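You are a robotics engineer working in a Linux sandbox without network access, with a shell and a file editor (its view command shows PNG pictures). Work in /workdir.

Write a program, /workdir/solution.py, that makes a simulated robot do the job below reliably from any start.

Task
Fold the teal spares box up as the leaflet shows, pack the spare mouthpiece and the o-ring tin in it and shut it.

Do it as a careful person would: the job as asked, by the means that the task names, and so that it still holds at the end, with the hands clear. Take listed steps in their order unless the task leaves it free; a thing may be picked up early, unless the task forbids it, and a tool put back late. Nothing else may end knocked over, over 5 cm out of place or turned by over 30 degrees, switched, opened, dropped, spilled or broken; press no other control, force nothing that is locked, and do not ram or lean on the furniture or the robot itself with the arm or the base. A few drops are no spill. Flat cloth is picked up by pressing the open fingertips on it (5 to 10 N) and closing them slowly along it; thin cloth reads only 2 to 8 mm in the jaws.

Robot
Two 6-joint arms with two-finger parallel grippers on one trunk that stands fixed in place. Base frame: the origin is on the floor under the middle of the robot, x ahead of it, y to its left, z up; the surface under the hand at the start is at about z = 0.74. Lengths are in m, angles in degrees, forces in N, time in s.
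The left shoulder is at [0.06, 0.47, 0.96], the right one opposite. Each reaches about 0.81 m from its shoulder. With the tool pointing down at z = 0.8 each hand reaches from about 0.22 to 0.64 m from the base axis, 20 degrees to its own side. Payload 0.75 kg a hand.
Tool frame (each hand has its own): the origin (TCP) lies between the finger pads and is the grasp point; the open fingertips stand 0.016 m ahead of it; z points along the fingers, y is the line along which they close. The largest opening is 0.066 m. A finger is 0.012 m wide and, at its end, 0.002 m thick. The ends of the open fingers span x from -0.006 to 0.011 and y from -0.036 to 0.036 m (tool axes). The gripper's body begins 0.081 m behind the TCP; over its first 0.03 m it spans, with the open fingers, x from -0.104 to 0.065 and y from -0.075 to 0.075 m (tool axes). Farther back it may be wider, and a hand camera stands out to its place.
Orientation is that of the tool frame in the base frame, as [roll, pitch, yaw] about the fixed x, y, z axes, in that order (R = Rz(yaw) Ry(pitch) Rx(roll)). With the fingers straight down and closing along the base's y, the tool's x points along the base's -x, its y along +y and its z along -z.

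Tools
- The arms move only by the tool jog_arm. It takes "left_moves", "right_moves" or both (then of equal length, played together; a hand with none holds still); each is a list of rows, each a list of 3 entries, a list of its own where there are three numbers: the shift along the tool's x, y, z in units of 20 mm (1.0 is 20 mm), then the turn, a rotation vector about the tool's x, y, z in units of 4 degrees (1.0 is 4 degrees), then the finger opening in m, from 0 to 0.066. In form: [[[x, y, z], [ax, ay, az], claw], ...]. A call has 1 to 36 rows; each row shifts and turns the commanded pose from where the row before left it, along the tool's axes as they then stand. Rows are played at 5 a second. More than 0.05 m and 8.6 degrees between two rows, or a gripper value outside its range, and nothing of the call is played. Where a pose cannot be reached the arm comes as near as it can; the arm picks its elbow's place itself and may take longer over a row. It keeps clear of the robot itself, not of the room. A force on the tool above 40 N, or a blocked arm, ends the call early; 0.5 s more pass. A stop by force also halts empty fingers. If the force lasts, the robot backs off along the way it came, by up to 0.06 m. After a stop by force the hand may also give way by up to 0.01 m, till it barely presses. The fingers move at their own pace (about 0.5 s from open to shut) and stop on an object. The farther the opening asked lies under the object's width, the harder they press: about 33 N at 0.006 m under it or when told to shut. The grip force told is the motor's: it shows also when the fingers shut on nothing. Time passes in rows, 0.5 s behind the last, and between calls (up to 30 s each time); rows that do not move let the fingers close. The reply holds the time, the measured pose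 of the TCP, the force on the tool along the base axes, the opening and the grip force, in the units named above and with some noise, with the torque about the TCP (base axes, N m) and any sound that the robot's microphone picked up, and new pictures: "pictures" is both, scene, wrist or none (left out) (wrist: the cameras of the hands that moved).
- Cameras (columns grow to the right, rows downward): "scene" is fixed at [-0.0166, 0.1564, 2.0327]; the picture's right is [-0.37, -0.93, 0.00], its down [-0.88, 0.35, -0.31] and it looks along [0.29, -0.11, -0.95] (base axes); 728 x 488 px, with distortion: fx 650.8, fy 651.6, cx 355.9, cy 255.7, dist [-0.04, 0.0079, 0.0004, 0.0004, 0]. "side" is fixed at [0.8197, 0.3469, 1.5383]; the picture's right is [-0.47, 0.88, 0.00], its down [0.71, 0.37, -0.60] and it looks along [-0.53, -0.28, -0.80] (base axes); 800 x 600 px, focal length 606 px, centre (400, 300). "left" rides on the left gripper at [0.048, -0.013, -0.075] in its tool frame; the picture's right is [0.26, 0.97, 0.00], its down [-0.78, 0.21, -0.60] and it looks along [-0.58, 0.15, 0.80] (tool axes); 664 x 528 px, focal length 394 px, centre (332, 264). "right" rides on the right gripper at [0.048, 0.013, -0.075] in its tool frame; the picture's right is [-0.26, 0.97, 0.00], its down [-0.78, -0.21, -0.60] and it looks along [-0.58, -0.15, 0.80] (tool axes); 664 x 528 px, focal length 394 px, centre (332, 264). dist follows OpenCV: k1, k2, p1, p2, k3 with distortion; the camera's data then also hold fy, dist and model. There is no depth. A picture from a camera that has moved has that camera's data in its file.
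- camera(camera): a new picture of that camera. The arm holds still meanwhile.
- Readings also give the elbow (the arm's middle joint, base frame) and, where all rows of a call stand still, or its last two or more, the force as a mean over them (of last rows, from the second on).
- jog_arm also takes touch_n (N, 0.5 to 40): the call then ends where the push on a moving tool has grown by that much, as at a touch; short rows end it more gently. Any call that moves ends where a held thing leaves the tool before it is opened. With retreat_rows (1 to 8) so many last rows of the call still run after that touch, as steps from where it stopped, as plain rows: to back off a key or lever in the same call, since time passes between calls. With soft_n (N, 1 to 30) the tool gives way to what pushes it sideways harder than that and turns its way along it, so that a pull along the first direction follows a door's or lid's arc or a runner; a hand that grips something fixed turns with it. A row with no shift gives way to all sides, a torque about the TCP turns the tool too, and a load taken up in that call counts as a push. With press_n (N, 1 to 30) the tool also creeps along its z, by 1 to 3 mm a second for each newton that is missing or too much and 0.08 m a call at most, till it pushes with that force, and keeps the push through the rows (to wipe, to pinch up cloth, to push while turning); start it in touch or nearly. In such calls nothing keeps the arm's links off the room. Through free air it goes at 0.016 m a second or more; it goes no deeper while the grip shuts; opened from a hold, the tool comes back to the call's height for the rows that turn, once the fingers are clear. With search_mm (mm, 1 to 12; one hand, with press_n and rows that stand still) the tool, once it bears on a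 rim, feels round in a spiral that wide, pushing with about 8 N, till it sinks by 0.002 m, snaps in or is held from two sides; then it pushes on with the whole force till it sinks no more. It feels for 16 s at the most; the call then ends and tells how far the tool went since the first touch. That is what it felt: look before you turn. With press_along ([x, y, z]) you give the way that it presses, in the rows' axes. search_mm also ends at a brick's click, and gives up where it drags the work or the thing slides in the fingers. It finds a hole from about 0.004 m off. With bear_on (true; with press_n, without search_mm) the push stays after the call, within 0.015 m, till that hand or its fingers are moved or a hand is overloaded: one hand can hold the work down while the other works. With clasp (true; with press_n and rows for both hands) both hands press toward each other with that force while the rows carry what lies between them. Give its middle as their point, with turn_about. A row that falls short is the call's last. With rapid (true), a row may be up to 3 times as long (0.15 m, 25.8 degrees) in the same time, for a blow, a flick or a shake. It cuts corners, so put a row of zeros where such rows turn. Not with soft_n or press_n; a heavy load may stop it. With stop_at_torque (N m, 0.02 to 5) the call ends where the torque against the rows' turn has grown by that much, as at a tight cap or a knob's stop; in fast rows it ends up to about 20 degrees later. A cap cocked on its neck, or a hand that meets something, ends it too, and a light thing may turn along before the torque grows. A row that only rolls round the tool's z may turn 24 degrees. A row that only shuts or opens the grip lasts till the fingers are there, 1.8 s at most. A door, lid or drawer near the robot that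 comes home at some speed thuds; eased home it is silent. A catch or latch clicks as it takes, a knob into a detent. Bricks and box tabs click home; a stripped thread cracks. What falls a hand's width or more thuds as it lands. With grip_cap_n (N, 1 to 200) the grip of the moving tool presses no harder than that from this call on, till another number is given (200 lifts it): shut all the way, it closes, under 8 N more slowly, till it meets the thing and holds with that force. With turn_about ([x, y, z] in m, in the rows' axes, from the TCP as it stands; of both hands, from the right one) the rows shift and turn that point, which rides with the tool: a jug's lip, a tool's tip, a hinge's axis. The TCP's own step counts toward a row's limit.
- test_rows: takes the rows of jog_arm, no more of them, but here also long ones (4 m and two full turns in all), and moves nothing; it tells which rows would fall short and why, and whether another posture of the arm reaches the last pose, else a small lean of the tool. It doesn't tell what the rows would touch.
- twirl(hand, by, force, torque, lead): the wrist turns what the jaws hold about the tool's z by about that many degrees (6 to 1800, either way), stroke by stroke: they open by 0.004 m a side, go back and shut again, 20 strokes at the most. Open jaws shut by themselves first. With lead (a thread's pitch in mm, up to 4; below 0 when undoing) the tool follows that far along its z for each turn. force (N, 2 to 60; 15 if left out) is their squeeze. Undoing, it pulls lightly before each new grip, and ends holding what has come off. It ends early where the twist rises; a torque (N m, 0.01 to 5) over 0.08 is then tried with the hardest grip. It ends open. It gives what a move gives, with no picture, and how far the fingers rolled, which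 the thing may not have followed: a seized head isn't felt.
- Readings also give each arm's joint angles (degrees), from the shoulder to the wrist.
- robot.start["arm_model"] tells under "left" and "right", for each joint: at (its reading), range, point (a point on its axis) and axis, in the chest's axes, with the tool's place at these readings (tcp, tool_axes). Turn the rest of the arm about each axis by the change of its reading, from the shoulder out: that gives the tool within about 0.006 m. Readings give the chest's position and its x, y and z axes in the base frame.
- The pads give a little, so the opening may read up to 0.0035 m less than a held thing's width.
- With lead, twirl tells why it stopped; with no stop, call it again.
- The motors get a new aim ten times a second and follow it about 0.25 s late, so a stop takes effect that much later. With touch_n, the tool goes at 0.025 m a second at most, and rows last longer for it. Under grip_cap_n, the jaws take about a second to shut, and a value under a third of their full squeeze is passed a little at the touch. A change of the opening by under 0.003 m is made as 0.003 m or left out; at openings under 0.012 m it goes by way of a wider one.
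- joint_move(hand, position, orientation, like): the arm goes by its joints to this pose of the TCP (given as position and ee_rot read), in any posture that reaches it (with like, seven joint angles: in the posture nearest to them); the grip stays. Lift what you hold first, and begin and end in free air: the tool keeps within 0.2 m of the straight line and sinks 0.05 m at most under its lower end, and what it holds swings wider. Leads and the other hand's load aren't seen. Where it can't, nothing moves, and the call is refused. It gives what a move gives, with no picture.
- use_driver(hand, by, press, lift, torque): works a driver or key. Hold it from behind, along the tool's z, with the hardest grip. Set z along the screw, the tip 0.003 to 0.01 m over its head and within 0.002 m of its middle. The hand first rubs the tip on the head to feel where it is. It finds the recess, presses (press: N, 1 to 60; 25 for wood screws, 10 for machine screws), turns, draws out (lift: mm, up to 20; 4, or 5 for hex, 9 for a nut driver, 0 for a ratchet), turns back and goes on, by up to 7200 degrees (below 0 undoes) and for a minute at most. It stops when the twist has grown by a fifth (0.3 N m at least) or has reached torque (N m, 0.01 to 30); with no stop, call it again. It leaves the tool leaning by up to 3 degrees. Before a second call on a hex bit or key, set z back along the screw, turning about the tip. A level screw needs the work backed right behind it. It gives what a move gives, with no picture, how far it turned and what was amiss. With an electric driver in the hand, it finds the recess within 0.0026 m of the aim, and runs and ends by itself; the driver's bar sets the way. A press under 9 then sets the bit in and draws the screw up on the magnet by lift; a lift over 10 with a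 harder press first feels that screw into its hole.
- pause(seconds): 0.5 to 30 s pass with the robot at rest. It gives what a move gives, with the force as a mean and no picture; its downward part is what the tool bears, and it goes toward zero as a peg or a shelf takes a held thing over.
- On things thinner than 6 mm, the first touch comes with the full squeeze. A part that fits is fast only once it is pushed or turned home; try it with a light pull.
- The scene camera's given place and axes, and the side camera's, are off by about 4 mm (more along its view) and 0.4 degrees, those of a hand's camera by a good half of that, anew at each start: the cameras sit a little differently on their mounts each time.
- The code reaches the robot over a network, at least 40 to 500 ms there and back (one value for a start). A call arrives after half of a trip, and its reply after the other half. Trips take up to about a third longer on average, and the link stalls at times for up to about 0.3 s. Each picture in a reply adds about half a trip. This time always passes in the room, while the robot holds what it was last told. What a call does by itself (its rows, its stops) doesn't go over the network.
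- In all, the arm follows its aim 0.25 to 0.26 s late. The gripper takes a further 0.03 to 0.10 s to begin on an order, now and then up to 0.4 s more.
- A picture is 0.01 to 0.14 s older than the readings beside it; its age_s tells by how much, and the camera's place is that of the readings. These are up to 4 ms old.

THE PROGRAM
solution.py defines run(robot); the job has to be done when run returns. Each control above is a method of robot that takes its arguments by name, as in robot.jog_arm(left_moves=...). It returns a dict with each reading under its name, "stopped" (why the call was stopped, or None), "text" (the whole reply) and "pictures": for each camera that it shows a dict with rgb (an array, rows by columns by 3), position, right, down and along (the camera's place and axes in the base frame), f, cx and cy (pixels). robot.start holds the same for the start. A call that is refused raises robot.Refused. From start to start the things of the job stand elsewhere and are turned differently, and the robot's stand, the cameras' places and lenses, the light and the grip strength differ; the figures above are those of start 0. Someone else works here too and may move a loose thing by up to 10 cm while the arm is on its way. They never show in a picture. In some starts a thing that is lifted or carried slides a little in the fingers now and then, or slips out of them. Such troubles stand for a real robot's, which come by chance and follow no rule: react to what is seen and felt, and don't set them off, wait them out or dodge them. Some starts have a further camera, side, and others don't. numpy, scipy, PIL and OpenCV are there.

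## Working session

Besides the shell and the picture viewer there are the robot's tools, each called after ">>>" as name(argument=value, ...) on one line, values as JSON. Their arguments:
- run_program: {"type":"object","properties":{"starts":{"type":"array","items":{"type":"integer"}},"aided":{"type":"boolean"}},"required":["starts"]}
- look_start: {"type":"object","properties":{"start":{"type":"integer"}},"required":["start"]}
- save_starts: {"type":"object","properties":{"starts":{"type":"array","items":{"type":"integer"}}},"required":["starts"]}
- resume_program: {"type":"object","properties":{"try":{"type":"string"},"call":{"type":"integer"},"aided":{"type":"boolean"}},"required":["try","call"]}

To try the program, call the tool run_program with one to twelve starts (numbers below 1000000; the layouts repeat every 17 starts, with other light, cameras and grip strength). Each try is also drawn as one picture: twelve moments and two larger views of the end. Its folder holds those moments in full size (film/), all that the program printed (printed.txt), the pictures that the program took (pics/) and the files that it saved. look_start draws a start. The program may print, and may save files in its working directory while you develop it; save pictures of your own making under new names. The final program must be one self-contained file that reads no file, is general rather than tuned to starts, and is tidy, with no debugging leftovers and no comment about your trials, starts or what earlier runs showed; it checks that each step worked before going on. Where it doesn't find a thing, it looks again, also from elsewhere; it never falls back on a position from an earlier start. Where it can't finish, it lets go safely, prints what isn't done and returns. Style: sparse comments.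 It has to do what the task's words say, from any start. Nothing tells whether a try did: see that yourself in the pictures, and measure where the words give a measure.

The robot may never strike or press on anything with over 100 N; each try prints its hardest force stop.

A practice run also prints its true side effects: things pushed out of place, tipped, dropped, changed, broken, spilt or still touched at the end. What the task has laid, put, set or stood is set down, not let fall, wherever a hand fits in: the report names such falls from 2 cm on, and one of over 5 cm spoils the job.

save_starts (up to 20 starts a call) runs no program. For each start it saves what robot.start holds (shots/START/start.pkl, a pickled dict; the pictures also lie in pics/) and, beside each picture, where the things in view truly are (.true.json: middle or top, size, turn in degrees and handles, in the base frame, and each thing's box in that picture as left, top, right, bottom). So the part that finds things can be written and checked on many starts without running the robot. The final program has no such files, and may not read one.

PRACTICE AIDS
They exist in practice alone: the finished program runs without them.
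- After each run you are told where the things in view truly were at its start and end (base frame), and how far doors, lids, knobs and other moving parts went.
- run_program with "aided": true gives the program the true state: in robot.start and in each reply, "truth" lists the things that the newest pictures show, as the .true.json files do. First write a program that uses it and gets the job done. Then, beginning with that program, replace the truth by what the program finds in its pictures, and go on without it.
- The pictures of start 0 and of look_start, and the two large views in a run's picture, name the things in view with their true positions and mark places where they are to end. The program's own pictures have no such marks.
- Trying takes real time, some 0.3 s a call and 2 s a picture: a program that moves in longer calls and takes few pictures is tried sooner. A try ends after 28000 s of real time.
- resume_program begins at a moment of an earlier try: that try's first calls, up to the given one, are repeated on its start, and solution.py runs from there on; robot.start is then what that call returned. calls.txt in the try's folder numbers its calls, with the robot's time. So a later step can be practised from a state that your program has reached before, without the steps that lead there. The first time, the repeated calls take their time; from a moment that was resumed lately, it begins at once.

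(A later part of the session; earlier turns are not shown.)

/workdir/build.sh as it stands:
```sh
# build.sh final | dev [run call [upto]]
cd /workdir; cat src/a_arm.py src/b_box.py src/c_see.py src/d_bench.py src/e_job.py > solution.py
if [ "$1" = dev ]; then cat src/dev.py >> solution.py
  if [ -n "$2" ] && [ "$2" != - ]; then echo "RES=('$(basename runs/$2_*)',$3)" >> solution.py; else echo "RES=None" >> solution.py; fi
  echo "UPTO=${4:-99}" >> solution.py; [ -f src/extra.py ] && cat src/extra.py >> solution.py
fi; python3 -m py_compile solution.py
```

```bash
cd /workdir; cat src/e_job.py
```

```text
# ---------------------------------------------------------------- the job

HOME = np.array([345.0, -10.0, 0.0])
LID_DOWN, LID_UP = HOME - [0, 30, 0], HOME + [0, 40, 0]
FRONT_GRIP = tip([8, -57.3, 34], turn(Y, -45) @ aim(90, 91, 90), push=-6 * Z)
ITEMS = {'mouthpiece': -30, 'tin': 30}


def rising(angle):
    return np.array([0.0, cos(angle), sin(angle)])


def level_tip(side, d, w, inward=0.0, up=0.0, dip=83, gap=0.0, finger=1):
    """A fingertip (1: the lower, -1: the upper) with its edge along u, d toward that hand's side of the box."""
    return tip([0, side * d, w], aim(-90 * side, dip, -90 * side), gap, side * finger, push=(0, -side * inward, up))


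def side_tip(s, d, w, inward=0.0, up=0.0, gap=OPEN):
    """The corner of the outer fingertip, d toward a side wall."""
    R = turn(Y, 7 * s) @ aim(-90 * s, 50)
    return tip([s * d, s * 40, w], R, gap, 1, CORNER, (-s * inward, 0, up))


def swept(at, hinge, radius, angle, inward, along, **more):
    """The fingertip on an arc round a hinge; it pushes toward the hinge and along the arc."""
    c, s = cos(angle), sin(angle)
    return at(hinge + radius * c, radius * s - 0.8, inward * c + along * s, along * c - inward * s, **more)


def pressing(u, v, heading, dip=50, against=(0, 0)):
    return tip([u, v, CARD - 1], aim(heading, dip), across=CORNER, push=(*against, -13))


def flap_grip(back, lid, flap, gap=0.0, depth=18, off=0):
    return on('flap', tip([0, 271.7 - depth, off], aim(-90, 0, -90), gap), back=back, lid=lid, flap=flap)


def flap_grips(start, end):
    return [flap_grip(*angles) for angles in np.linspace(start, end, 2 + int(max(abs(np.subtract(end, start))) / 7))]


class Job(Bench):
    def __init__(self, robot):
        super().__init__(robot)
        self.tries, self.latched, self.gripping = 0, False, False

    def until(self, what, done, act, outcomes=(), tries=3):
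        """Repeats an action until the pictures show that it has worked."""
        for self.tries in range(tries):
            if done():
                return
            try:
                self.look(*act(), 'scene', outcomes=[{}, *outcomes])
            except Failed as trouble:
                print('%s: %s' % (what, trouble))
                self.let_go()
                self.gripping = False
                self.watch()
                self.look(*HANDS, 'scene', outcomes=[{}, *outcomes])
        if not done():
            raise Failed('could not ' + what)

    def lies_at(self, place):
        return (abs(self.box.place - place) < [12, 12, 5]).all()

    def begin(self):
        for hand, arm in self.arms.items():
            self.place(hand, tip([360, 470 * arm.side, 1000], aim(0, 70), OPEN))
        self.box.search([self.picture('scene')])
        self.look('scene')
        self.items = {item: self.spot(item, 'scene') for item in ITEMS}
        self.survey(2)

    def clear_way(self):
        """Sets the two spares aside if they lie where the blank or the hands will go."""
        for item, u in ITEMS.items():
            seen = self.spot(item, 'scene')
            if seen is not None:
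                self.items[item] = seen

            def aside():
                return self.items.get(item) is not None and not -262 < self.items[item][1] < 300

            def move_it():
                hand = self.pick(item)
                goal = self.arms[hand].goal
                place = [360 - u, 325 if hand == 'left' else -278, goal.p[2] - 0.5]
                self.carry(item, hand, goal._replace(p=np.array(place)), 45)
                return hand,

            self.until('set the %s aside' % item, aside, move_it, tries=4)

    def drag(self, target):
        """Slides the open blank under two fingertips."""
        def stage():
            self.watch()
            start = self.box.place
            change = (target - start) / max(1, abs(target[2] - start[2]) / 60)
            ways = {}
            for hand, arm in self.arms.items():
                offset = np.clip(370 - start[0], -40, 40) * X + turn(Z, -change[2] / 2) @ Y * 80 * arm.side
                points = [turn(Z, t * change[2]) @ offset + np.r_[(start + t * change)[:2], TABLE + CARD - 1]
                          for t in np.linspace(0, 1, 2 + int(max(abs(change) / [6, 6, 2])))]
                pushes = [-6 * Z] + [3.5 * unit(b - a) - 6 * Z for a, b in zip(points, points[1:])]
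                ways[hand] = [tip(p, aim(-90 * arm.side, 62), across=CORNER, push=f) for p, f in zip(points, pushes)]
            self.swing(**{h: shifted(way[0], 85 * Z) for h, way in ways.items()})
            self.check('scene')
            self.move(**{h: shifted(way[0], 5 * Z) for h, way in ways.items()})
            self.move(8, **{h: [shifted(way[0], 0), way[0]] for h, way in ways.items()})
            self.move(**ways)
            lags = {h: (way[-1].p - self.arms[h].here().p) * [1, 1, 0] for h, way in ways.items()}
            self.move(4, **{h: way[-1]._replace(p=way[-1].p + np.clip(lags[h], -15, 15)) for h, way in ways.items()})
            self.box.moved_to(start + change, 8.0)
            self.watch()
            return HANDS

        self.until('slide the blank into reach', lambda: self.lies_at(target), stage, tries=5)

    def pry(self, hand, at, edge, lift):
        """Lands a fingertip beside a flat edge, slides it against it and lifts the edge by friction."""
        self.go(**{hand: [at(edge + 9, 15), at(edge + 5.5, 3)]})
        self.go(2, 2, **{hand: [at(edge + 4.5, 0), at(edge + 4.5, -0.5, 0, -5)]})
        self.go(2, 2, **{hand: [at(edge, -0.5, 5, -5), at(edge, -0.5, 7.5, -5)]})
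        self.go(6, **{hand: lift})

    def fold_side(self, s, place):
        (hand, other), name = HANDS[::s], named('side', s)
        at, hold = partial(side_tip, s), pressing(-39 * s, 38 * s, 90 * s, 53, (4 * s, 0))

        def get_ready(d, w):
            self.drag(place)
            self.approach(**{hand: at(d, w), other: shifted(hold, 30 * Z)})
            self.hold_down(other, hold)

        def lift_edge():
            get_ready(145, 40)
            self.pry(hand, at, 135, [swept(at, 81, 54, a, 4.5, 1 + a / 20) for a in range(0, 33, 4)])
            self.go(**{hand: [at(135, 34), at(147, 34)]})
            self.rise(other, height=50)
            return hand,

        def fold():
            angle = self.box[name]
            top = 146 if angle < 45 else min(146 + 1.2 * (88 - angle), 160)
            way = [swept(at, 81, 42, a, 0, 2, gap=np.interp(a, [80, 110], [OPEN, 35])) for a in np.linspace(84, top, 7)]
            if angle < 45:
                get_ready(145, 40)
                self.go(**{hand: [at(143, 10), at(141, 2)]})
                way[:0] = [at(139, -0.5), at(132, -0.5, 2)] + [at(79 + 54 * cos(a), 54 * sin(a) - 11, 2, 1.5)
                                                                for a in range(22, 71, 12)]
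            else:
                get_ready(115, 85)
                way[:0] = [at(115, 42)]
            self.go(**{hand: way})
            self.wait(10)
            self.go(**{hand: [swept(at, 81, 42, 115, 0, 0, gap=45), at(81, 42), at(105, 42), at(105, 85)]})
            self.rise(other)
            return hand,

        self.until('lift a side wall', lambda: self.box[name] > 2.5, lift_edge, [{name: 8}], tries=8)
        self.until('fold a side wall', lambda: self.box[name] > 84, fold,
                   [{name: a, named('front ear', s): -5, named('back ear', s): -5} for a in (25, 55, 85)], tries=4)

    def fold_ear(self, s, end):
        (hand, other), name = HANDS[::end], named('back ear' if end > 0 else 'front ear', s)
        hold = pressing(0, -140 * end, 90 * end)

        def grip(a, gap=0.0, w=37):
            lean = 37 * cos(self.box[named('side', s)])
            return from_above([s * (81 + lean - 31 * sin(a)), end * (57.2 + 31 * cos(a)), w], s * end * (a - 90), gap)

        def fold():
            self.drag(HOME)
            self.approach(**{hand: grip(self.box[name], 36, 85), other: shifted(hold, 30 * Z)})
            angle = self.box[name]
            top = 150 if angle < 45 else min(150 + 1.2 * (89 - angle), 162)
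            self.hold_down(other, hold)
            self.go(**{hand: [grip(angle, 36, 65), grip(angle, 36)]})
            self.grip(hand, 0)
            self.go(**{hand: [grip(a) for a in np.linspace(angle, top, 15)]})
            self.wait(8)
            self.go(**{hand: [grip(a) for a in np.linspace(top, 88, 7)]})
            self.grip(hand, 30)
            self.rise(*HANDS)
            return hand,

        self.until('fold an ear', lambda: self.box[name] > 84, fold, [{name: 45}, {name: 86}])

    def fold_front(self):
        at, hold = partial(level_tip, -1), pressing(0, 47, -90, 48)
        edge = partial(at, gap=OPEN)
        closed = {'front': 90, 'top': 89, 'inner': 91}

        def lift_edge():
            self.drag(HOME)
            self.approach(right=edge(182, 50), left=shifted(hold, 80 * Z))
            self.hold_down('left', hold._replace(push=hold.push - 4 * Y))
            self.pry('right', edge, 171.5, [swept(edge, 116, 55.5, a, 4, 0.6 + a / 60) for a in range(0, 56, 5)])
            self.go(right=[edge(165, 52), edge(200, 60)])
            self.rise('left')
            return 'right',

        def roll():
            self.drag(HOME)
            self.approach(right=at(190, 50, dip=48), left=shifted(hold, 80 * Z))
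            self.hold_down('left', hold)
            if self.box['front'] < 25:
                self.go(right=at(180, 4, dip=48))
                self.go(10, right=[at(d, w, dip=dip) for d, w, dip in (
                    (165, 3, 48), (158, 26, 44), (146, 48, 40), (128, 70, 38), (100, 85, 38), (75, 90, 38))])
                self.go(right=at(120, 75, dip=38))
            self.go(right=at(150, 40, dip=38))
            self.go(10, right=[at(125, 28, dip=37), at(100, 30, dip=35), at(82, 36.5, 1, 0.5, 32),
                               at(74, 40, 2, 0.5, 30), at(66, 42, 2.5, 0, 30)])
            self.go(rows=4, right=at(66, 42, 2.5, 0, 30, 58))
            # The upper finger rolls the inner wall over while the lower one backs the front wall.
            self.go(6, 3, right=[at(*row, finger=-1) for row in (
                (23.6, 75.5, 1, -1, 50, 51), (21.4, 60.7, 1, -1, 65, 45), (23.3, 47.3, 1, -1, 77, 39),
                (27, 35, 0, -2, 92, 36), (34, 24, -1, -3, 95, 32), (39, 13, -2, -3, 97, 28))])
            self.go(rows=8, right=at(59, 14, 0, -1, 97))
            self.grip('right', 0)
            clicks = 0
            for force in (12, 17, 21, 25, 29):
                if clicks < 2:
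                    self.go(rows=3, right=at(59, 14, 0, -force, 97))
                    clicks += self.reply['text'].count('click')
            self.go(right=at(59, 14, 0, -5, 97))
            self.grip('right', 26)
            self.go(right=at(70, 90, dip=90, gap=26), left=[pressing(0, 49, -90, 45)._replace(push=0 * Z),
                                                           shifted(hold, [0, 15, 90])])
            self.latched = clicks > 0
            self.watch()
            return HANDS

        self.until('lift the front wall', lambda: sum(self.box[h] for h in closed) > 8, lift_edge,
                   [{'front': 0, 'top': 10, 'inner': 8}], tries=8)
        self.until('latch the front wall', lambda: self.latched and self.box['front'] > 84, roll,
                   [{'front': 30, 'top': 11, 'inner': 8}, {'front': 50, 'top': 50, 'inner': 50}, closed])

    def slide(self, target, **poses):
        """The right hand takes the box by its front wall and slides it; the left may go along."""
        if not self.gripping:
            self.approach(right=shifted(FRONT_GRIP, 55 * Z, 30))
            self.go(right=shifted(FRONT_GRIP, 0, 30))
            self.gripping = 3 < self.grip('right', 0) < 12
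            if not self.gripping:
                raise Failed('the front wall was missed')
        if not self.lies_at(target):
            poses['right'] = FRONT_GRIP._replace(push=-Z)
            self.move(**{h: [self.world(p, place) for place in np.linspace(self.box.place, target, 10)]
                         for h, p in poses.items()})
            self.box.moved_to(target)
        self.go(right=FRONT_GRIP)

    def lid_angles(self):
        return [self.box[h] for h in ('back', 'lid', 'flap')]

    def pinch_flap(self):
        self.approach(left=flap_grip(*self.lid_angles(), 44, -35))
        self.go(left=[flap_grip(*self.lid_angles(), 44, depth) for depth in (-15, 18)])
        self.grip('left', 0)
        return self.lid_angles()

    def leave_flap(self, *angles):
        self.grip('left', 36)
        self.go(left=flap_grip(*angles, 36, -30))
        return 'left',

    def get_under_lid(self):
        at = partial(level_tip, 1, gap=50)
        self.slide(LID_DOWN)
        self.approach(left=at(282, 60))
        if flap_grip(*self.lid_angles(), depth=-16).p[2] > 8:
            self.go(left=[at(284, 30, dip=54), at(278, 1.5, dip=54)])
            self.go(6, left=[at(262, 1.5, dip=54), at(255, 12, dip=47), at(250, 32, dip=36), at(246, 53, dip=28)])
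        else:
            self.pry('left', at, 271.7, [swept(at, 113.7, r, a, push, 1, dip=dip) for a, r, push, dip in (
                (1, 158, 4, 83), (2, 158, 4, 83), (3, 158, 4, 82), (4, 157.5, 4, 80), (7, 157, 4, 70), (10, 156, 4, 57),
                (13, 155, 4, 45), (16, 153, 3, 37), (19, 149, 1.5, 31), (22, 143, 0, 28))])
        self.look('left', 'scene', outcomes=[{}, {'back': 12, 'lid': 10, 'flap': 4}])
        if self.box['back'] + self.box['lid'] < 14:
            self.go(left=at(284, 58, dip=50))
            return None
        self.go(6, left=flap_grip(12, 10, 8, 30, off=13))
        self.go(rows=4, left=flap_grip(12, 10, 8))
        return 12, 10, 8

    def raise_back(self):
        self.slide(self.box.place)
        angles = self.pinch_flap() if self.box['back'] + self.box['lid'] > 25 else self.get_under_lid()
        if angles is None:
            return 'left',
        self.go(left=flap_grips(angles, (50, 18, 0)))
        self.slide(LID_UP, left=flap_grip(50, 18, 0))
        self.go(left=flap_grips((50, 18, 0), (84, 25, -10)))
        self.wait(6)
        self.go(left=flap_grips((84, 25, -10), (54, 60, 0)))
        self.wait(6)
        self.go(left=flap_grips((54, 60, 0), (50, 28, 0)))
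        return self.leave_flap(50, 28, 0)

    def fold_wing(self, s):
        name = named('wing', s)

        def grip(a, gap=0.0, out=0):
            pose = tip([s * 115.5, 191.7, 0], aim(-90 - 15 * s, 0, -90 * s), gap)
            return on(name, shifted(pose, -out * pose.R[:, 2]), back=self.box['back'], lid=self.box['lid'], **{name: a})

        def fold():
            self.slide(LID_UP)
            self.approach(left=grip(self.box[name], 44, 95))
            angle = self.box[name]
            top = 153 if angle < 45 else min(153 + 1.2 * (90 - angle), 163)
            self.go(left=[grip(angle, 44, 70), grip(angle, 44)])
            self.grip('left', 0)
            self.go(left=[grip(a) for a in np.linspace(angle, top, 16)])
            self.wait(8)
            self.go(left=[grip(a) for a in np.linspace(top, 95, 7)])
            self.grip('left', 26)
            self.go(left=[grip(95, 26, 95), grip(95, 44, 95)])
            return 'left',

        self.until('fold a wing', lambda: self.box[name] > 84, fold, [{name: 45}, {name: 88}])

    def fold_flap(self):
        """The flap is creased only so far that it still presses on the front wall and keeps the lid shut."""
        self.slide(LID_UP)
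        angles = self.pinch_flap()
        top = 108 if angles[2] < 30 else 108 + 1.2 * (60 - angles[2])
        self.go(left=flap_grips(angles, (20, 9, top)))
        self.wait(7)
        self.go(left=flap_grips((20, 9, top), (54, 12, 60)))
        self.wait(2)
        self.go(left=flap_grips((54, 12, 60), (40, 15, 62)))
        return self.leave_flap(40, 15, 62)

    def fold_lid(self):
        self.until('raise the back wall', lambda: self.box['back'] > 30 and self.box['lid'] > 15, self.raise_back,
                   [{'back': 20, 'lid': 5, 'flap': 0}, {'back': 45, 'lid': 25, 'flap': 0}], tries=8)
        for s in (1, -1):
            self.fold_wing(s)
        self.until('fold the flap', lambda: self.box['flap'] > 50, self.fold_flap,
                   [{'back': 32, 'lid': 22, 'flap': a} for a in (30, 60)])
        self.move(left=shifted(self.arms['left'].goal, 30 * Z))
        self.slide(HOME)
        self.go(right=shifted(FRONT_GRIP, 0))
        self.grip('right', 30)
        self.gripping = False
        self.watch()
        self.look(*HANDS, 'scene')

    def pack(self, item):
        def inside():
            if self.items.get(item) is None:
                return False
            u, v, _ = turn(Z, -self.box.place[2]) @ (self.items[item] - self.box.place)
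            return abs(u) < 52 and -22 < v < 36

        def put_in():
            self.watch()
            self.check(*HANDS)
            hand = self.pick(item)
            pose = self.world(from_above([ITEMS[item], 3, CARD + 2.5], 0, 0))
            self.carry(item, hand, pose, 210 if hand == 'left' else 90)
            return hand,

        self.until('pack the ' + item, inside, put_in, tries=5)
        self.rise(*HANDS, height=215)

    def shut(self):
        """The left hand rolls the lid forward; the right steadies the box and steers the flap in."""
        hinge = np.array([0, 59.7, CARD / 2])

        def lid_tips(back, lid, on_lid=0.0, on_back=0.0, off=0):
            upper = hinge + 54 * rising(back) + 30 * rising(back + lid) + (1.2 + off) * rising(back + lid - 90)
            span = upper - hinge - [0, 1.2, 41]
            dip, gap = max(np.degrees(np.arctan2(-span[1], span[2])), 22), np.linalg.norm(span)
            if back < 90:
                dip, gap = 22, np.clip(upper[2] - 38, 0, 44)
            return tip(upper, aim(-90, dip, -90), gap, -1, push=on_lid * rising(back + lid + 90) - on_back * Y)

        def right_tips(v, w, push=0 * Z):
            return tip([0, v, w], aim(90, 38), 50, push=push)

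        def on_flap(lid, flap, push=0.0, radius=28, off=0):
            point = hinge + 54 * Z + 111.8 * rising(90 + lid) + radius * rising(90 + lid + flap)
            return right_tips(*(point + (2 + off) * rising(lid + flap))[1:], push * rising(180 + lid + flap))

        self.watch()
        self.fly(right=right_tips(-110, 100), left=shifted(lid_tips(*self.lid_angles()[:2]), [0, 135, 70]))
        self.check(*HANDS)
        back, lid, flap = self.lid_angles()
        start = lid_tips(back, lid, off=12)
        self.go(right=[right_tips(-80, 44), right_tips(-62.5, 44)], left=[shifted(start, 70 * Y), start])
        self.go(left=[lid_tips(*row) for row in np.linspace((back, lid, 0), (90, 34, 1.5), 9)],
                right=right_tips(-62.5, 44, 1.5 * Y))
        self.go(left=[lid_tips(90, a, 2, 2) for a in range(36, 57, 5)], right=right_tips(-62.5, 44, 3 * Y))
        self.go(left=lid_tips(90, 56, 2), right=[right_tips(-95, 50), right_tips(-100, 95), on_flap(56, flap, off=10)])
        self.go(left=lid_tips(90, 56, 1.5, 2), right=[on_flap(56, a, (a - flap) / 13) for a in np.linspace(flap, 104, 7)])
        tuck = [(60, 105, 3.2, 26), (64, 105, 3.2, 24), (68, 104, 3.2, 22), (72, 102, 3.2, 20)]
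        self.go(rows=2, left=[lid_tips(90, row[0], 2.5, 3) for row in tuck], right=[on_flap(*row) for row in tuck])
        self.go(left=lid_tips(90, 74, 3), right=[right_tips(-75, 74), right_tips(-80, 44), right_tips(-62.5, 44)])
        self.go(left=[lid_tips(90, a, 4, 2) for a in (78, 82, 86, 90)] + [lid_tips(90, 90, 8, 2)],
                right=right_tips(-62.5, 44, 2 * Y))
        self.wait(8)
        self.go(left=[shifted(lid_tips(90, 90), shift) for shift in (0, [0, 10, 8], [0, 40, 70])],
                right=[right_tips(-62.5, 44), right_tips(-70, 44), right_tips(-110, 90)])
        self.watch()
        self.wait(5)
        return HANDS

    def steps(self):
        def sides():
            # Turned like this, the blank leaves room for a hand beside either side wall.
            place = np.array([np.clip(self.box.place[0], 338, 375), -15, 25])
            self.drag(place)
            self.survey()
            for s in (1, -1):
                self.fold_side(s, place)

        def ears():
            for end in (-1, 1):
                for s in (1, -1):
                    self.fold_ear(s, end)

        def shut():
            self.until('shut the lid', lambda: self.box['back'] + self.box['lid'] > 172, self.shut,
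                       [{'back': 55, 'lid': 50, 'flap': 62}, {'back': 80, 'lid': 75, 'flap': 85},
                        {'back': 89, 'lid': 91, 'flap': 88}], tries=4)

        return [('find the box', self.begin), ('make room', self.clear_way), ('fold the side walls', sides),
                ('fold the ears', ears), ('latch the front wall', self.fold_front),
                ('fold the back wall, wings and flap', self.fold_lid),
                *(('pack the ' + item, partial(self.pack, item)) for item in ITEMS), ('shut the lid', shut)]


def run(robot):
    job = Job(robot)
    steps = job.steps()
    try:
        while steps:
            steps[0][1]()
            del steps[0]
        print('The box is folded, packed and shut.')
    except (Failed, robot.Refused) as trouble:
        print('Stopped: %s. Not done: %s.' % (trouble, '; '.join(what for what, _ in steps)))
        try:
            job.let_go()
        except (Failed, robot.Refused) as trouble:
            print('The hands could not be taken clear: %s.' % trouble)
```

```bash
cd /workdir; sh build.sh dev 039 68; tail -3 solution.py; cat runs/039_start0/log.txt | head -40
```

```text
    _run(c); say('retries:',j.retries,'calls',c.n,'pics',c.pics,'real %.0fs'%(time.time()-t0))
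RES=('039_start0',68)
UPTO=99
#4 begin  [359 -31 -12.3] e(1.3 -0.9 -0.3) 342/1
#5 spot mouthpiece scene [381.1 291.1 -78. ] e[   2.1    0.1 -178. ] 
#6 spot tin scene [ 393. -253.    0.] e[ 0. -2.  0.] 
#11 survey l [359 -31 -12.3] e(-0.4 0.8 -0.2) 372/47
#14 survey l [359 -31 -12.3] e(-0.9 1.0 -0.2) 329/30
#17 survey l [359 -31 -12.4] e(-0.8 1.5 -0.2) 365/51
#22 survey r [359 -31 -12.3] e(-1.6 0.3 -0.3) 432/59
#25 survey r [359 -31 -12.3] e(-1.4 0.4 -0.4) 304/32
#28 survey r [359 -31 -12.3] e(-1.3 0.5 -0.3) 443/53
MARK STEP 0 30
#31 spot mouthpiece scene [379.1 292.7 -78. ] e[   0.1    1.7 -178. ] 
#34 spot mouthpiece left [375.4 292.6 -82. ] e[  -3.6    1.6 -182. ] 
#36 spot mouthpiece left [374.8 291.7 -82. ] e[  -4.2    0.7 -182. ] 
#47 spot mouthpiece left [390.  327.6 -82. ] e[  -4.     1.6 -182. ] 
#49 > l [359 -31 -12.3] e(-2.5 0.3 -0.1) 462/2
MARK set the mouthpiece aside 49
#50 spot tin scene None  MISSED [0.393, -0.251, 0.748]
#53 spot tin right [ 391. -253.    0.] e[-2. -2.  0.] 
#55 spot tin right [ 388. -251.    0.] e[-5.  0.  0.] 
#66 spot tin right [ 326. -278.    0.] e[-4. -1.  0.] 
#68 > r [359 -31 -12.3] e(-2.4 0.1 -0.2) 351/3
MARK set the tin aside 68
MARK STEP 1 68
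#73 stage lr [359 -31 -12.3] e(-2.5 0.2 -0.2) 688/74
#75 stage  [359 -31 -12.3] e(-2.4 0.2 -0.2) 196/20
#83 > lr [363 -9 15.9] e(-3.3 0.1 -0.1) 691/33
#88 stage lr [363 -9 15.9] e(-3.3 0.4 -0.1) 673/78
#90 stage  [363 -9 15.8] e(-3.1 0.4 -0.0) 218/32
#98 > lr [363 -11 20.8] e(-3.5 0.1 -0.2) 677/46
MARK slide the blank into reach 98
#103 survey l [363 -11 20.9] e(-3.3 0.2 -0.2) 410/62
#106 survey l [363 -11 20.9] e(-3.3 0.3 -0.2) 309/41
#109 survey l [363 -11 20.8] e(-3.3 0.2 -0.2) 397/21
#112 survey l [363 -11 20.8] e(-3.5 0.6 -0.2) 387/23
#115 survey l [363 -11 20.9] e(-3.4 0.5 -0.2) 409/61
#120 survey r [363 -11 20.8] e(-3.5 0.4 -0.2) WT0~3 410/39
#123 survey r [363 -11 20.8] e(-3.1 0.5 -0.2) WT0~3 295/26
#126 survey r [363 -11 20.8] e(-3.6 0.4 -0.2) WT0~3 IW0~3 S-0(-2) 402/43
#129 survey r [363 -11 20.8] e(-3.2 0.8 -0.2) WT0~3 B-2 374/23
#132 survey r [363 -11 20.8] e(-3.3 0.7 -0.2) WT0~3 IW0~3 S-0(-2) 415/42
```

>>> resume_program(try="039_start0", call=68, aided=true)

```text
start 0: the program ran to its end; ended at 985 s after 482 calls; force stops 0; side effects: none; picture: runs/040_start0/film.png
truly, at the start (base frame, m): teal spares box middle [0.359, -0.031, 0.741], turned -12.0 degrees; spare mouthpiece middle [0.379, 0.291, 0.749], turned 10.0 degrees; teal spares box inside top [0.359, -0.029, 0.742], turned -12.0 degrees; o-ring tin middle [0.393, -0.251, 0.748], turned -88.0 degrees; teal spares box lid middle [0.395, 0.135, 0.741], turned to -0.0 degrees (shut 90.0, open 0.0); teal spares box lid flap middle [0.412, 0.212, 0.741], turned to -0.0 degrees (shut 90.0, open 0.0); teal spares box left lid wing middle [0.301, 0.159, 0.741], turned to 0.0 degrees (shut 90.0, open 0.0); teal spares box back wall middle [0.378, 0.054, 0.741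], turned to -0.0 degrees (shut 90.0, open 0.0); teal spares box right lid wing middle [0.491, 0.118, 0.741], turned to 0.0 degrees (shut 90.0, open 0.0); teal spares box inner wall middle [0.328, -0.172, 0.741], turned to -0.0 degrees (shut 90.0, open 0.0); teal spares box wall top middle [0.334, -0.144, 0.741], turned to -0.0 degrees (shut 90.0, open 0.0); teal spares box left back ear middle [0.272, 0.076, 0.741], turned to 0.0 degrees (shut 90.0, open 0.0); teal spares box front wall middle [0.341, -0.115, 0.741], turned to -0.0 degrees (shut 90.0, open 0.0); teal spares box right front ear middle [0.446, -0.138, 0.741], turned to -0.0 degrees (shut 90.0, open 0.0); teal spares box right back ear middle [0.483, 0.031, 0.741], turned to 0.0 degrees (shut 90.0, open 0.0); teal spares box left front ear middle [0.235, -0.092, 0.741], turned to -0.0 degrees (shut 90.0, open 0.0)
truly, at the end (base frame, m): teal spares box middle [0.347, -0.009, 0.741], turned -1.0 degrees; spare mouthpiece middle [0.32, -0.005, 0.751], turned 86.0 degrees; teal spares box inside top [0.347, -0.008, 0.742], turned -1.0 degrees; o-ring tin middle [0.381, -0.01, 0.75], turned -89.0 degrees; teal spares box wall top middle [0.346, -0.067, 0.795], turned to 87.6 degrees (shut 90.0, open 0.0); teal spares box front wall middle [0.346, -0.069, 0.768], turned to 89.5 degrees (shut 90.0, open 0.0); teal spares box inner wall middle [0.346, -0.064, 0.769], turned to 91.6 degrees (shut 90.0, open 0.0); teal spares box lid flap middle [0.346, -0.061, 0.766], turned to 85.5 degrees (shut 90.0, open 0.0); teal spares box right front ear middle [0.397, -0.068, 0.768], turned to 89.6 degrees (shut 90.0, open 0.0); teal spares box left front ear middle [0.294, -0.066, 0.768], turned to 89.6 degrees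 (shut 90.0, open 0.0); teal spares box lid middle [0.347, -0.005, 0.792], turned to 94.4 degrees (shut 90.0, open 0.0); teal spares box right lid wing middle [0.425, -0.008, 0.772], turned to 89.3 degrees (shut 90.0, open 0.0); teal spares box right side middle [0.428, -0.011, 0.768], turned to 89.6 degrees (shut 90.0, open 0.0); teal spares box left lid wing middle [0.269, -0.005, 0.772], turned to 90.2 degrees (shut 90.0, open 0.0); teal spares box left side middle [0.266, -0.008, 0.768], turned to 90.3 degrees (shut 90.0, open 0.0); teal spares box back wall middle [0.348, 0.051, 0.768], turned to 88.7 degrees (shut 90.0, open 0.0)
truly, parts that move: teal spares box lid turns from 90 (shut) to 0 (open) degrees: -0 at the start, -0.4 to 94.4 on the way, 94.4 at the end; teal spares box lid flap turns from 90 (shut) to 0 (open) degrees: -0 at the start, -14.3 to 105 on the way, 85.5 at the end; teal spares box left lid wing turns from 90 (shut) to 0 (open) degrees: 0 at the start, 0 to 152.7 on the way, 90.2 at the end; teal spares box back wall turns from 90 (shut) to 0 (open) degrees: -0 at the start, -0.9 to 90.5 on the way, 88.7 at the end; teal spares box right lid wing turns from 90 (shut) to 0 (open) degrees: 0 at the start, 0 to 151.3 on the way, 89.3 at the end; teal spares box inner wall turns from 90 (shut) to 0 (open) degrees: -0 at the start, -0 to 106.5 on the way, 91.6 at the end; teal spares box wall top turns from 90 (shut) to 0 (open) degrees: -0 at the start, -0.9 to 101 on the way, 87.6 at the end; teal spares box left back ear turns from 90 (shut) to 0 (open) degrees: 0 at the start, -55.2 to 150.1 on the way, 89.6 at the end
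The box is folded, packed and shut.
retries: ['slide the blank into reach x2', 'fold a side wall x2', 'slide the blank into reach x2', 'fold an ear x2', 'lift the front wall x2', 'raise the back wall x3'] calls 550 pics 121 real 1402s
```

View /workdir/runs/040_start0/film.png

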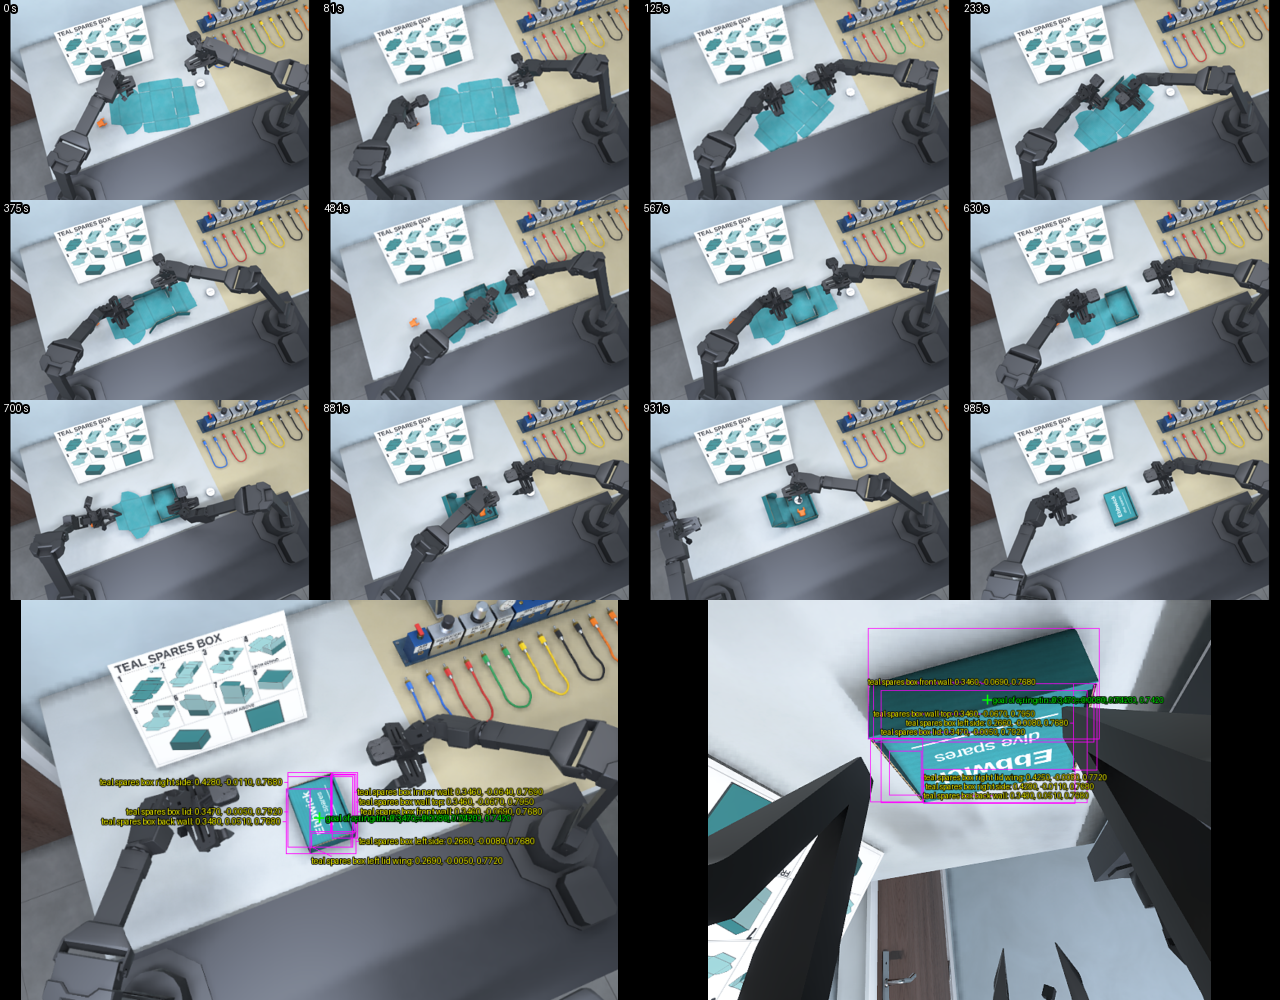

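```bash
cd /workdir; cat runs/040_start0/log.txt | cut -c1-220
```

```text
#72 stage s [359 -31 -12.3] e(-2.1 -0.0 -0.2) 195/2
#81 > lrs [361 -13 18.5] e(-2.5 0.3 -0.2) 654/14
#85 stage s [361 -13 18.5] e(-2.3 0.3 -0.2) 203/15
#94 > lrs [360 -17 25.1] e(-2.6 1.0 -0.4) 628/26
MARK slide the blank into reach 94
#98 survey l [360 -17 25.1] e(-2.7 0.6 -0.3) 147/4
#100 survey l [360 -17 25.1] e(-2.7 0.7 -0.2) 62/7
#102 survey l [360 -17 25.1] e(-2.7 0.0 -0.3) 113/4
#104 survey l [360 -17 25.1] e(-2.9 0.8 -0.2) 106/8
#106 survey l [360 -17 25.1] e(-2.7 0.6 -0.2) 147/4
#110 survey r [360 -17 25.1] e(-2.9 0.7 -0.2) 163/9
#112 survey r [360 -17 25.1] e(-3.0 0.7 -0.2) 61/14 61/14 61/14
#114 survey r [360 -17 25.1] e(-3.0 0.9 -0.2) 140/23 140/23 140/23
#116 survey r [360 -17 25.1] e(-2.7 0.9 -0.2) 126/3
#118 survey r [360 -17 25.1] e(-2.7 0.8 -0.2) 164/10
#124 lift_edge l [360 -17 25.1] e(-2.5 -0.2 -0.2) 86/14 87/14 87/14
#134 > ls [360 -17 25.2] e(-2.1 0.9 -0.2) S+9 344/57 360/42
MARK lift a side wall 134
#138 fold l [360 -17 25.2] e(-2.3 0.8 -0.2) 88/15 88/15 88/15
#147 > ls [360 -16 25.2] e(-2.3 0.9 -0.3) S+87 F+-6 B+-6 292/123 291/127 338/35 338/35
MARK fold a side wall 147
#151 lift_edge r [360 -16 25.2] e(-2.3 0.8 -0.3) 112/18 112/18 112/18
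#161 > rs [360 -17 25.3] e(-2.0 0.8 -0.5) S-11 248/62 255/43 248/62 256/43 248/62 255/43
MARK lift a side wall 161
#165 fold r [360 -17 25.3] e(-1.8 0.6 -0.5) 104/22 102/23 102/24
#174 > rs [360 -17 25.1] e(3.3 3.5 0.9) S+86(+3) S-88(-5) F--9(+4)~8 B--9(+4) 208/123 201/107 272/68 261/80 208/123 210/120 274/75 277/62 208/122 201/108 278/62 277/62
#178 fold r [360 -17 25.1] e(5.9 5.6 1.7) S+86(+3) S-88(-7) F--9(+4)~8 B--9(+5) 122/38 126/37 125/38
#186 > rs [360 -17 25.2] e(-0.3 2.3 -0.2) S+86(+3) S-93(-3) F--23(+18)~8 B--29(+32) W--2 190/122 187/147 273/67 302/65 252/81 209/138 266/74 265/71 189/123 216/69 217/66 282/67
MARK fold a side wall 186
MARK STEP 2 186
#190 stage s [360 -17 25.2] e(-2.1 1.3 -0.4) IW0~3 S+86(+3) S-93(-3) F--23(+18)~8 B--29(+32) 132/29 134/27 134/27
#199 > lrs [354 -14 6.0] e(-2.1 1.5 -0.2) B--29(+32) W-0 592/62
#203 stage s [354 -14 6.0] e(-2.2 1.5 -0.2) B--29(+32) 161/7
#212 > lrs [355 -13 3.1] e(-2.9 1.6 -0.3) B--29(+32) 627/67
MARK slide the blank into reach 212
#216 fold r [355 -13 3.1] e(-3.1 1.5 -0.3) B--29(+32) 130/11
#227 > rs [356 -13 3.3] e(-3.5 1.5 -0.3) F+88 B--29(+32) 248/48 251/44 276/40
MARK fold an ear 227
#232 fold r [356 -13 3.3] e(-3.7 1.6 -0.4) S+89 S-93(+2) B--29(+32) 24/14 23/14 23/14 237/23
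#244 > rs [357 -13 3.4] e(-3.7 1.3 -0.3) S-91(+4) F-88 B--29(+32) 262/92 274/76 290/57 262/92 274/76 290/57 262/92 274/76 290/57
MARK fold an ear 244
#248 fold l [357 -13 3.4] e(-3.7 1.1 -0.4) S+87 S-91(+4) B--29(+32)~3 102/5
#259 > ls [358 -13 3.5] e(-3.6 1.1 -0.4) B+88 S-91(+4) B--29(+32)~3 222/47 230/49 262/38
MARK fold an ear 259
#263 fold l [358 -13 3.5] e(-5.0 0.1 -0.4) S-91(+4) B--29(+29) 67/21 68/23 67/9
#274 > ls [361 -15 3.0] e(-4.0 1.4 -0.2) B-30 374/35 377/25 364/39
#278 fold l [361 -15 3.0] e(-4.6 1.2 -0.4) 125/19 125/19 125/19
#289 > ls [361 -15 3.0] e(-4.0 1.0 -0.2) LID0(-2) F+88(+3) B-88 W-0(+2) 361/37 361/36 375/22
MARK fold an ear 289
MARK STEP 3 289
#293 stage s [361 -15 3.1] e(-3.8 0.9 -0.3) F+88(+3) W-3 177/2
#302 > lrs [348 -12 0.9] e(-3.8 1.4 -0.3) S+89 W-0 634/64
MARK slide the blank into reach 302
#306 lift_edge r [348 -12 0.9] e(0.4 2.1 -2.2) 39/24 41/21 41/19
#316 > rs [348 -13 0.6] e(-3.4 1.3 -0.2) WT2(+1)~6 IW1(+1)~5 235/19 237/18
#320 lift_edge r [348 -13 0.6] e(-3.7 0.9 -0.0) FW-0(-3) WT2(-2)~5 IW1(+5)~5 41/21 41/21 42/20
#330 > rs [348 -13 0.5] e(-3.8 1.2 -0.1) WT13(-3)~6 IW6(+4)~5 S+87(+1) 232/20 244/16
MARK lift the front wall 330
#334 roll s [348 -14 0.5] e(-3.9 1.2 -0.2) WT13(-4)~5 IW6(+4)~5 W-2 229/1
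   #350 TEXT heard: click, click
#358 > lrs [348 -13 0.4] e(-3.9 0.5 -0.3) FW90(-1) WT88(+10)~7 IW91~8 S+91 F-90(-2) W-0 440/247 444/410 540/308 587/68
MARK latch the front wall 358
MARK STEP 4 358
#362 slide r [348 -13 0.4] e(-2.1 2.5 -0.6) WT88(+24)~6 IW91~8 F-90(-2) 53/24 69/7
#371 get_under_lid l [348 -40 -0.4] e(-4.2 0.7 -0.3) WT88(+24)~6 IW93(-2)~8 F-90(-2) 52/0
#377 get_under_lid ls [349 -43 -0.8] e(-3.8 1.7 -0.2) FW90(-2) WT87(+24)~6 IW93(-2)~8 S+89(+4) F+90(-2) F-90(-2) 283/41 285/38
#380 > ls [349 -43 -0.8] e(-3.7 1.3 -0.3) FW90(-2) WT87(+24)~6 IW93(-2)~8 S+89(+2) B+88(+3) F-90(-2) 293/12 293/11 175/121
#386 get_under_lid l [350 -43 -1.0] e(-4.6 1.4 -0.3) FW90(-2) WT87(+24)~6 IW93(-2)~8 S+89(+2) B+88(+3) F-90(-2)~3 53/0
#392 get_under_lid ls [351 -45 -1.6] e(-4.1 1.3 -0.3) WT88(+25)~6 IW93(-2)~8 S+89(+3) F+90(-2) B+88(+4) F-90(-2)~3 306/17 306/17
#395 > ls [351 -45 -1.6] e(-4.0 1.1 -0.3) WT88(+24)~6 IW93(-2)~8 F+90(-2) B+88(+4) F-90(-2)~3 296/10 297/9 167/139
#401 get_under_lid l [351 -45 -1.8] e(-4.4 1.3 -0.2) WT88(+24)~6 IW93(-2)~8 B+88(+4) F-90(-2)~3 52/2
#407 get_under_lid ls [352 -46 -2.4] e(-4.2 1.3 -0.1) WT88(+25)~6 IW93(-2)~8 BW10 LID8 FL2 S+89(+3) F+90(-2) B+88(+4) F-90(-2)~3 174/146 306/19
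#421 > ls [348 27 -0.3] e(-3.6 0.6 -0.2) WT88(+29)~6 IW92(-1)~8 BW44 LID27 F-90(-2)~3 140/161 287/1 287/1
MARK raise the back wall 421
#426 fold l [347 25 -1.1] e(-2.7 2.3 -0.5) WT88(+29)~6 IW92(-1)~8 F+90(-2)~3 F-90(-2)~3 B-89~3 64/8
#435 > ls [347 24 -1.9] e(-3.8 1.9 -0.2) WT88(+32)~5 IW92(-1)~8 BW41(+1) FL-1(+2) F+90(-2)~3 W+90(+1) F-90(-2)~3 306/103 306/109 333/16
MARK fold a wing 435
#440 fold l [347 23 -2.8] e(-4.1 2.8 0.2) WT88(+35)~5 IW92(+6)~5 F+90(-2)~3 F-90(-2)~3 140/7
#449 > ls [347 24 -2.8] e(-4.4 1.2 -0.4) WT88(+37)~4 IW92(+4)~5 F+90(-2)~3 F-90(-2)~3 W-91 291/94 287/85 315/72 289/94 285/85 311/73 289/94 278/62 311/73
MARK fold a wing 449
#454 pinch_flap l [347 23 -3.9] e(-4.2 1.5 0.0) WT88(+39)~4 IW92(+1)~5 F+90(-2)~3 F-90(-2)~3 149/2
#465 > ls [347 24 -3.6] e(-4.2 -0.1 -0.0) WT88(+39)~4 IW92(+1)~5 BW29 LID30(-3) FL58(+6) F+90(-2)~3 F-90(-2)~4 91/118 117/75 157/42 88/115 117/75 160/41 86/116 117/75 203/44
MARK fold the flap 465
#475 fold_lid lrs [350 -11 -1.0] e(-4.1 0.9 -0.3) WT88(+43)~4 IW92(-2)~5 FL58(+3) F+90(-2)~3 F-90(-2)~4 604/201 604/201 604/201
MARK STEP 5 475
#479 put_in lr [350 -11 -1.0] e(-4.5 0.8 -0.3) WT88(+46)~4 IW92(-5)~4 FL58(+2) F+90(-3)~3 W+90(+2) F-90(-2)~4 396/123 397/123 397/123
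#482 spot mouthpiece left [389.7 327.9 -78. ] e[  -4.3    1.9 -178. ] 
#484 spot mouthpiece left [389.8 328.2 -82. ] e[  -4.2    2.2 -182. ] 
#495 spot mouthpiece left [317.  -7.  -2.] e[  -6.    0. -178.] 
#497 > ls [350 -11 -1.0] e(-4.0 0.0 0.0) WT88(+46)~4 IW92(-5)~4 FL60 F+90(-3)~3 F-90(-2)~4 281/71 283/71 282/71
MARK pack the mouthpiece 497
MARK STEP 6 498
#502 put_in lr [350 -11 -1.0] e(-4.1 0.9 -0.3) WT88(+48)~4 IW92(-8)~4 FL58(+2) F+90(-3)~3 F-90(-2)~4 390/137 382/141 382/141
#505 spot tin right [ 326. -274.    0.] e[-4.  3.  0.] 
#507 spot tin right None  MISSED [0.276, -0.239, 0.748]
#510 spot tin scene [ 257. -227.    0.] e[-5.  1.  0.] 
#513 spot tin right [ 258. -225.    0.] e[-4.  3.  0.] 
#515 spot tin right [ 256. -225.    0.] e[-6.  3.  0.] 
#526 spot tin right [379.5  -8.1   0. ] e[-4.5  3.9  0. ] 
#528 > rs [350 -11 -1.0] e(-3.8 2.3 -0.1) WT88(+53)~4 IW92(-14)~4 FL60 F+90(-3)~3 F-90(-2)~4 W-92 282/52 281/54 280/55
MARK pack the tin 528
MARK STEP 7 529
#534 shut lr [350 -11 -1.0] e(-4.1 2.8 0.0) WT88(+53)~4 IW92(-14)~4 FL58 F+90(-3)~4 F-90(-2)~4 B-87 W-91(+2) 169/40 168/41 168/41
#550 > lrs [347 -10 -1.1] e(-4.5 0.7 -0.3) WT88(+55)~3 IW92(-16)~4 BW89(-2) LID94(-4) FL86(-18)~8 F+90(-4)~4 S-90(+2) F-90(-2)~4 W-90(+2) 190/635 373/332 585/139 506/139 191/636 715/158 714/169 570/140 193/638 325/402 71
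MARK shut the lid 550
MARK STEP 8 550
retries: ['slide the blank into reach x2', 'fold a side wall x2', 'slide the blank into reach x2', 'fold an ear x2', 'lift the front wall x2', 'raise the back wall x3'] calls 550 pics 121 real 1402s
```

```bash
cd /workdir
cp -r src old/src_040
python3 - <<'EOF'
s=open('src/dev.py').read()
s=s.replace("'real %.0fs'%(time.time()-t0))","'real %.0fs cpu %.0fs'%(time.time()-t0,time.process_time()),time.strftime('%H:%M:%S',time.gmtime(t0)))")
open('src/dev.py','w').write(s)
EOF
sh build.sh dev - - 1; tail -2 solution.py; ls runs/040_start0; sed -n 360,380p runs/040_start0/calls.txt | cut -c1-200
```

```text
RES=None
UPTO=1
calls.txt
film
film.png
log.txt
looks.pkl
pics
printed.txt
snaps.pkl
solution.py
360 639.1 s jog_arm
361 639.9 s jog_arm
362 640.0 s camera
363 641.4 s jog_arm
364 642.8 s jog_arm
365 643.8 s jog_arm
366 646.4 s jog_arm
367 647.1 s jog_arm
368 648.1 s jog_arm
369 654.5 s jog_arm
370 655.5 s jog_arm
371 655.6 s camera
372 656.9 s jog_arm
373 658.3 s jog_arm
374 659.9 s jog_arm
375 664.1 s jog_arm
376 664.2 s camera
377 664.3 s camera
378 666.3 s jog_arm
379 666.4 s camera
380 666.5 s camera
```

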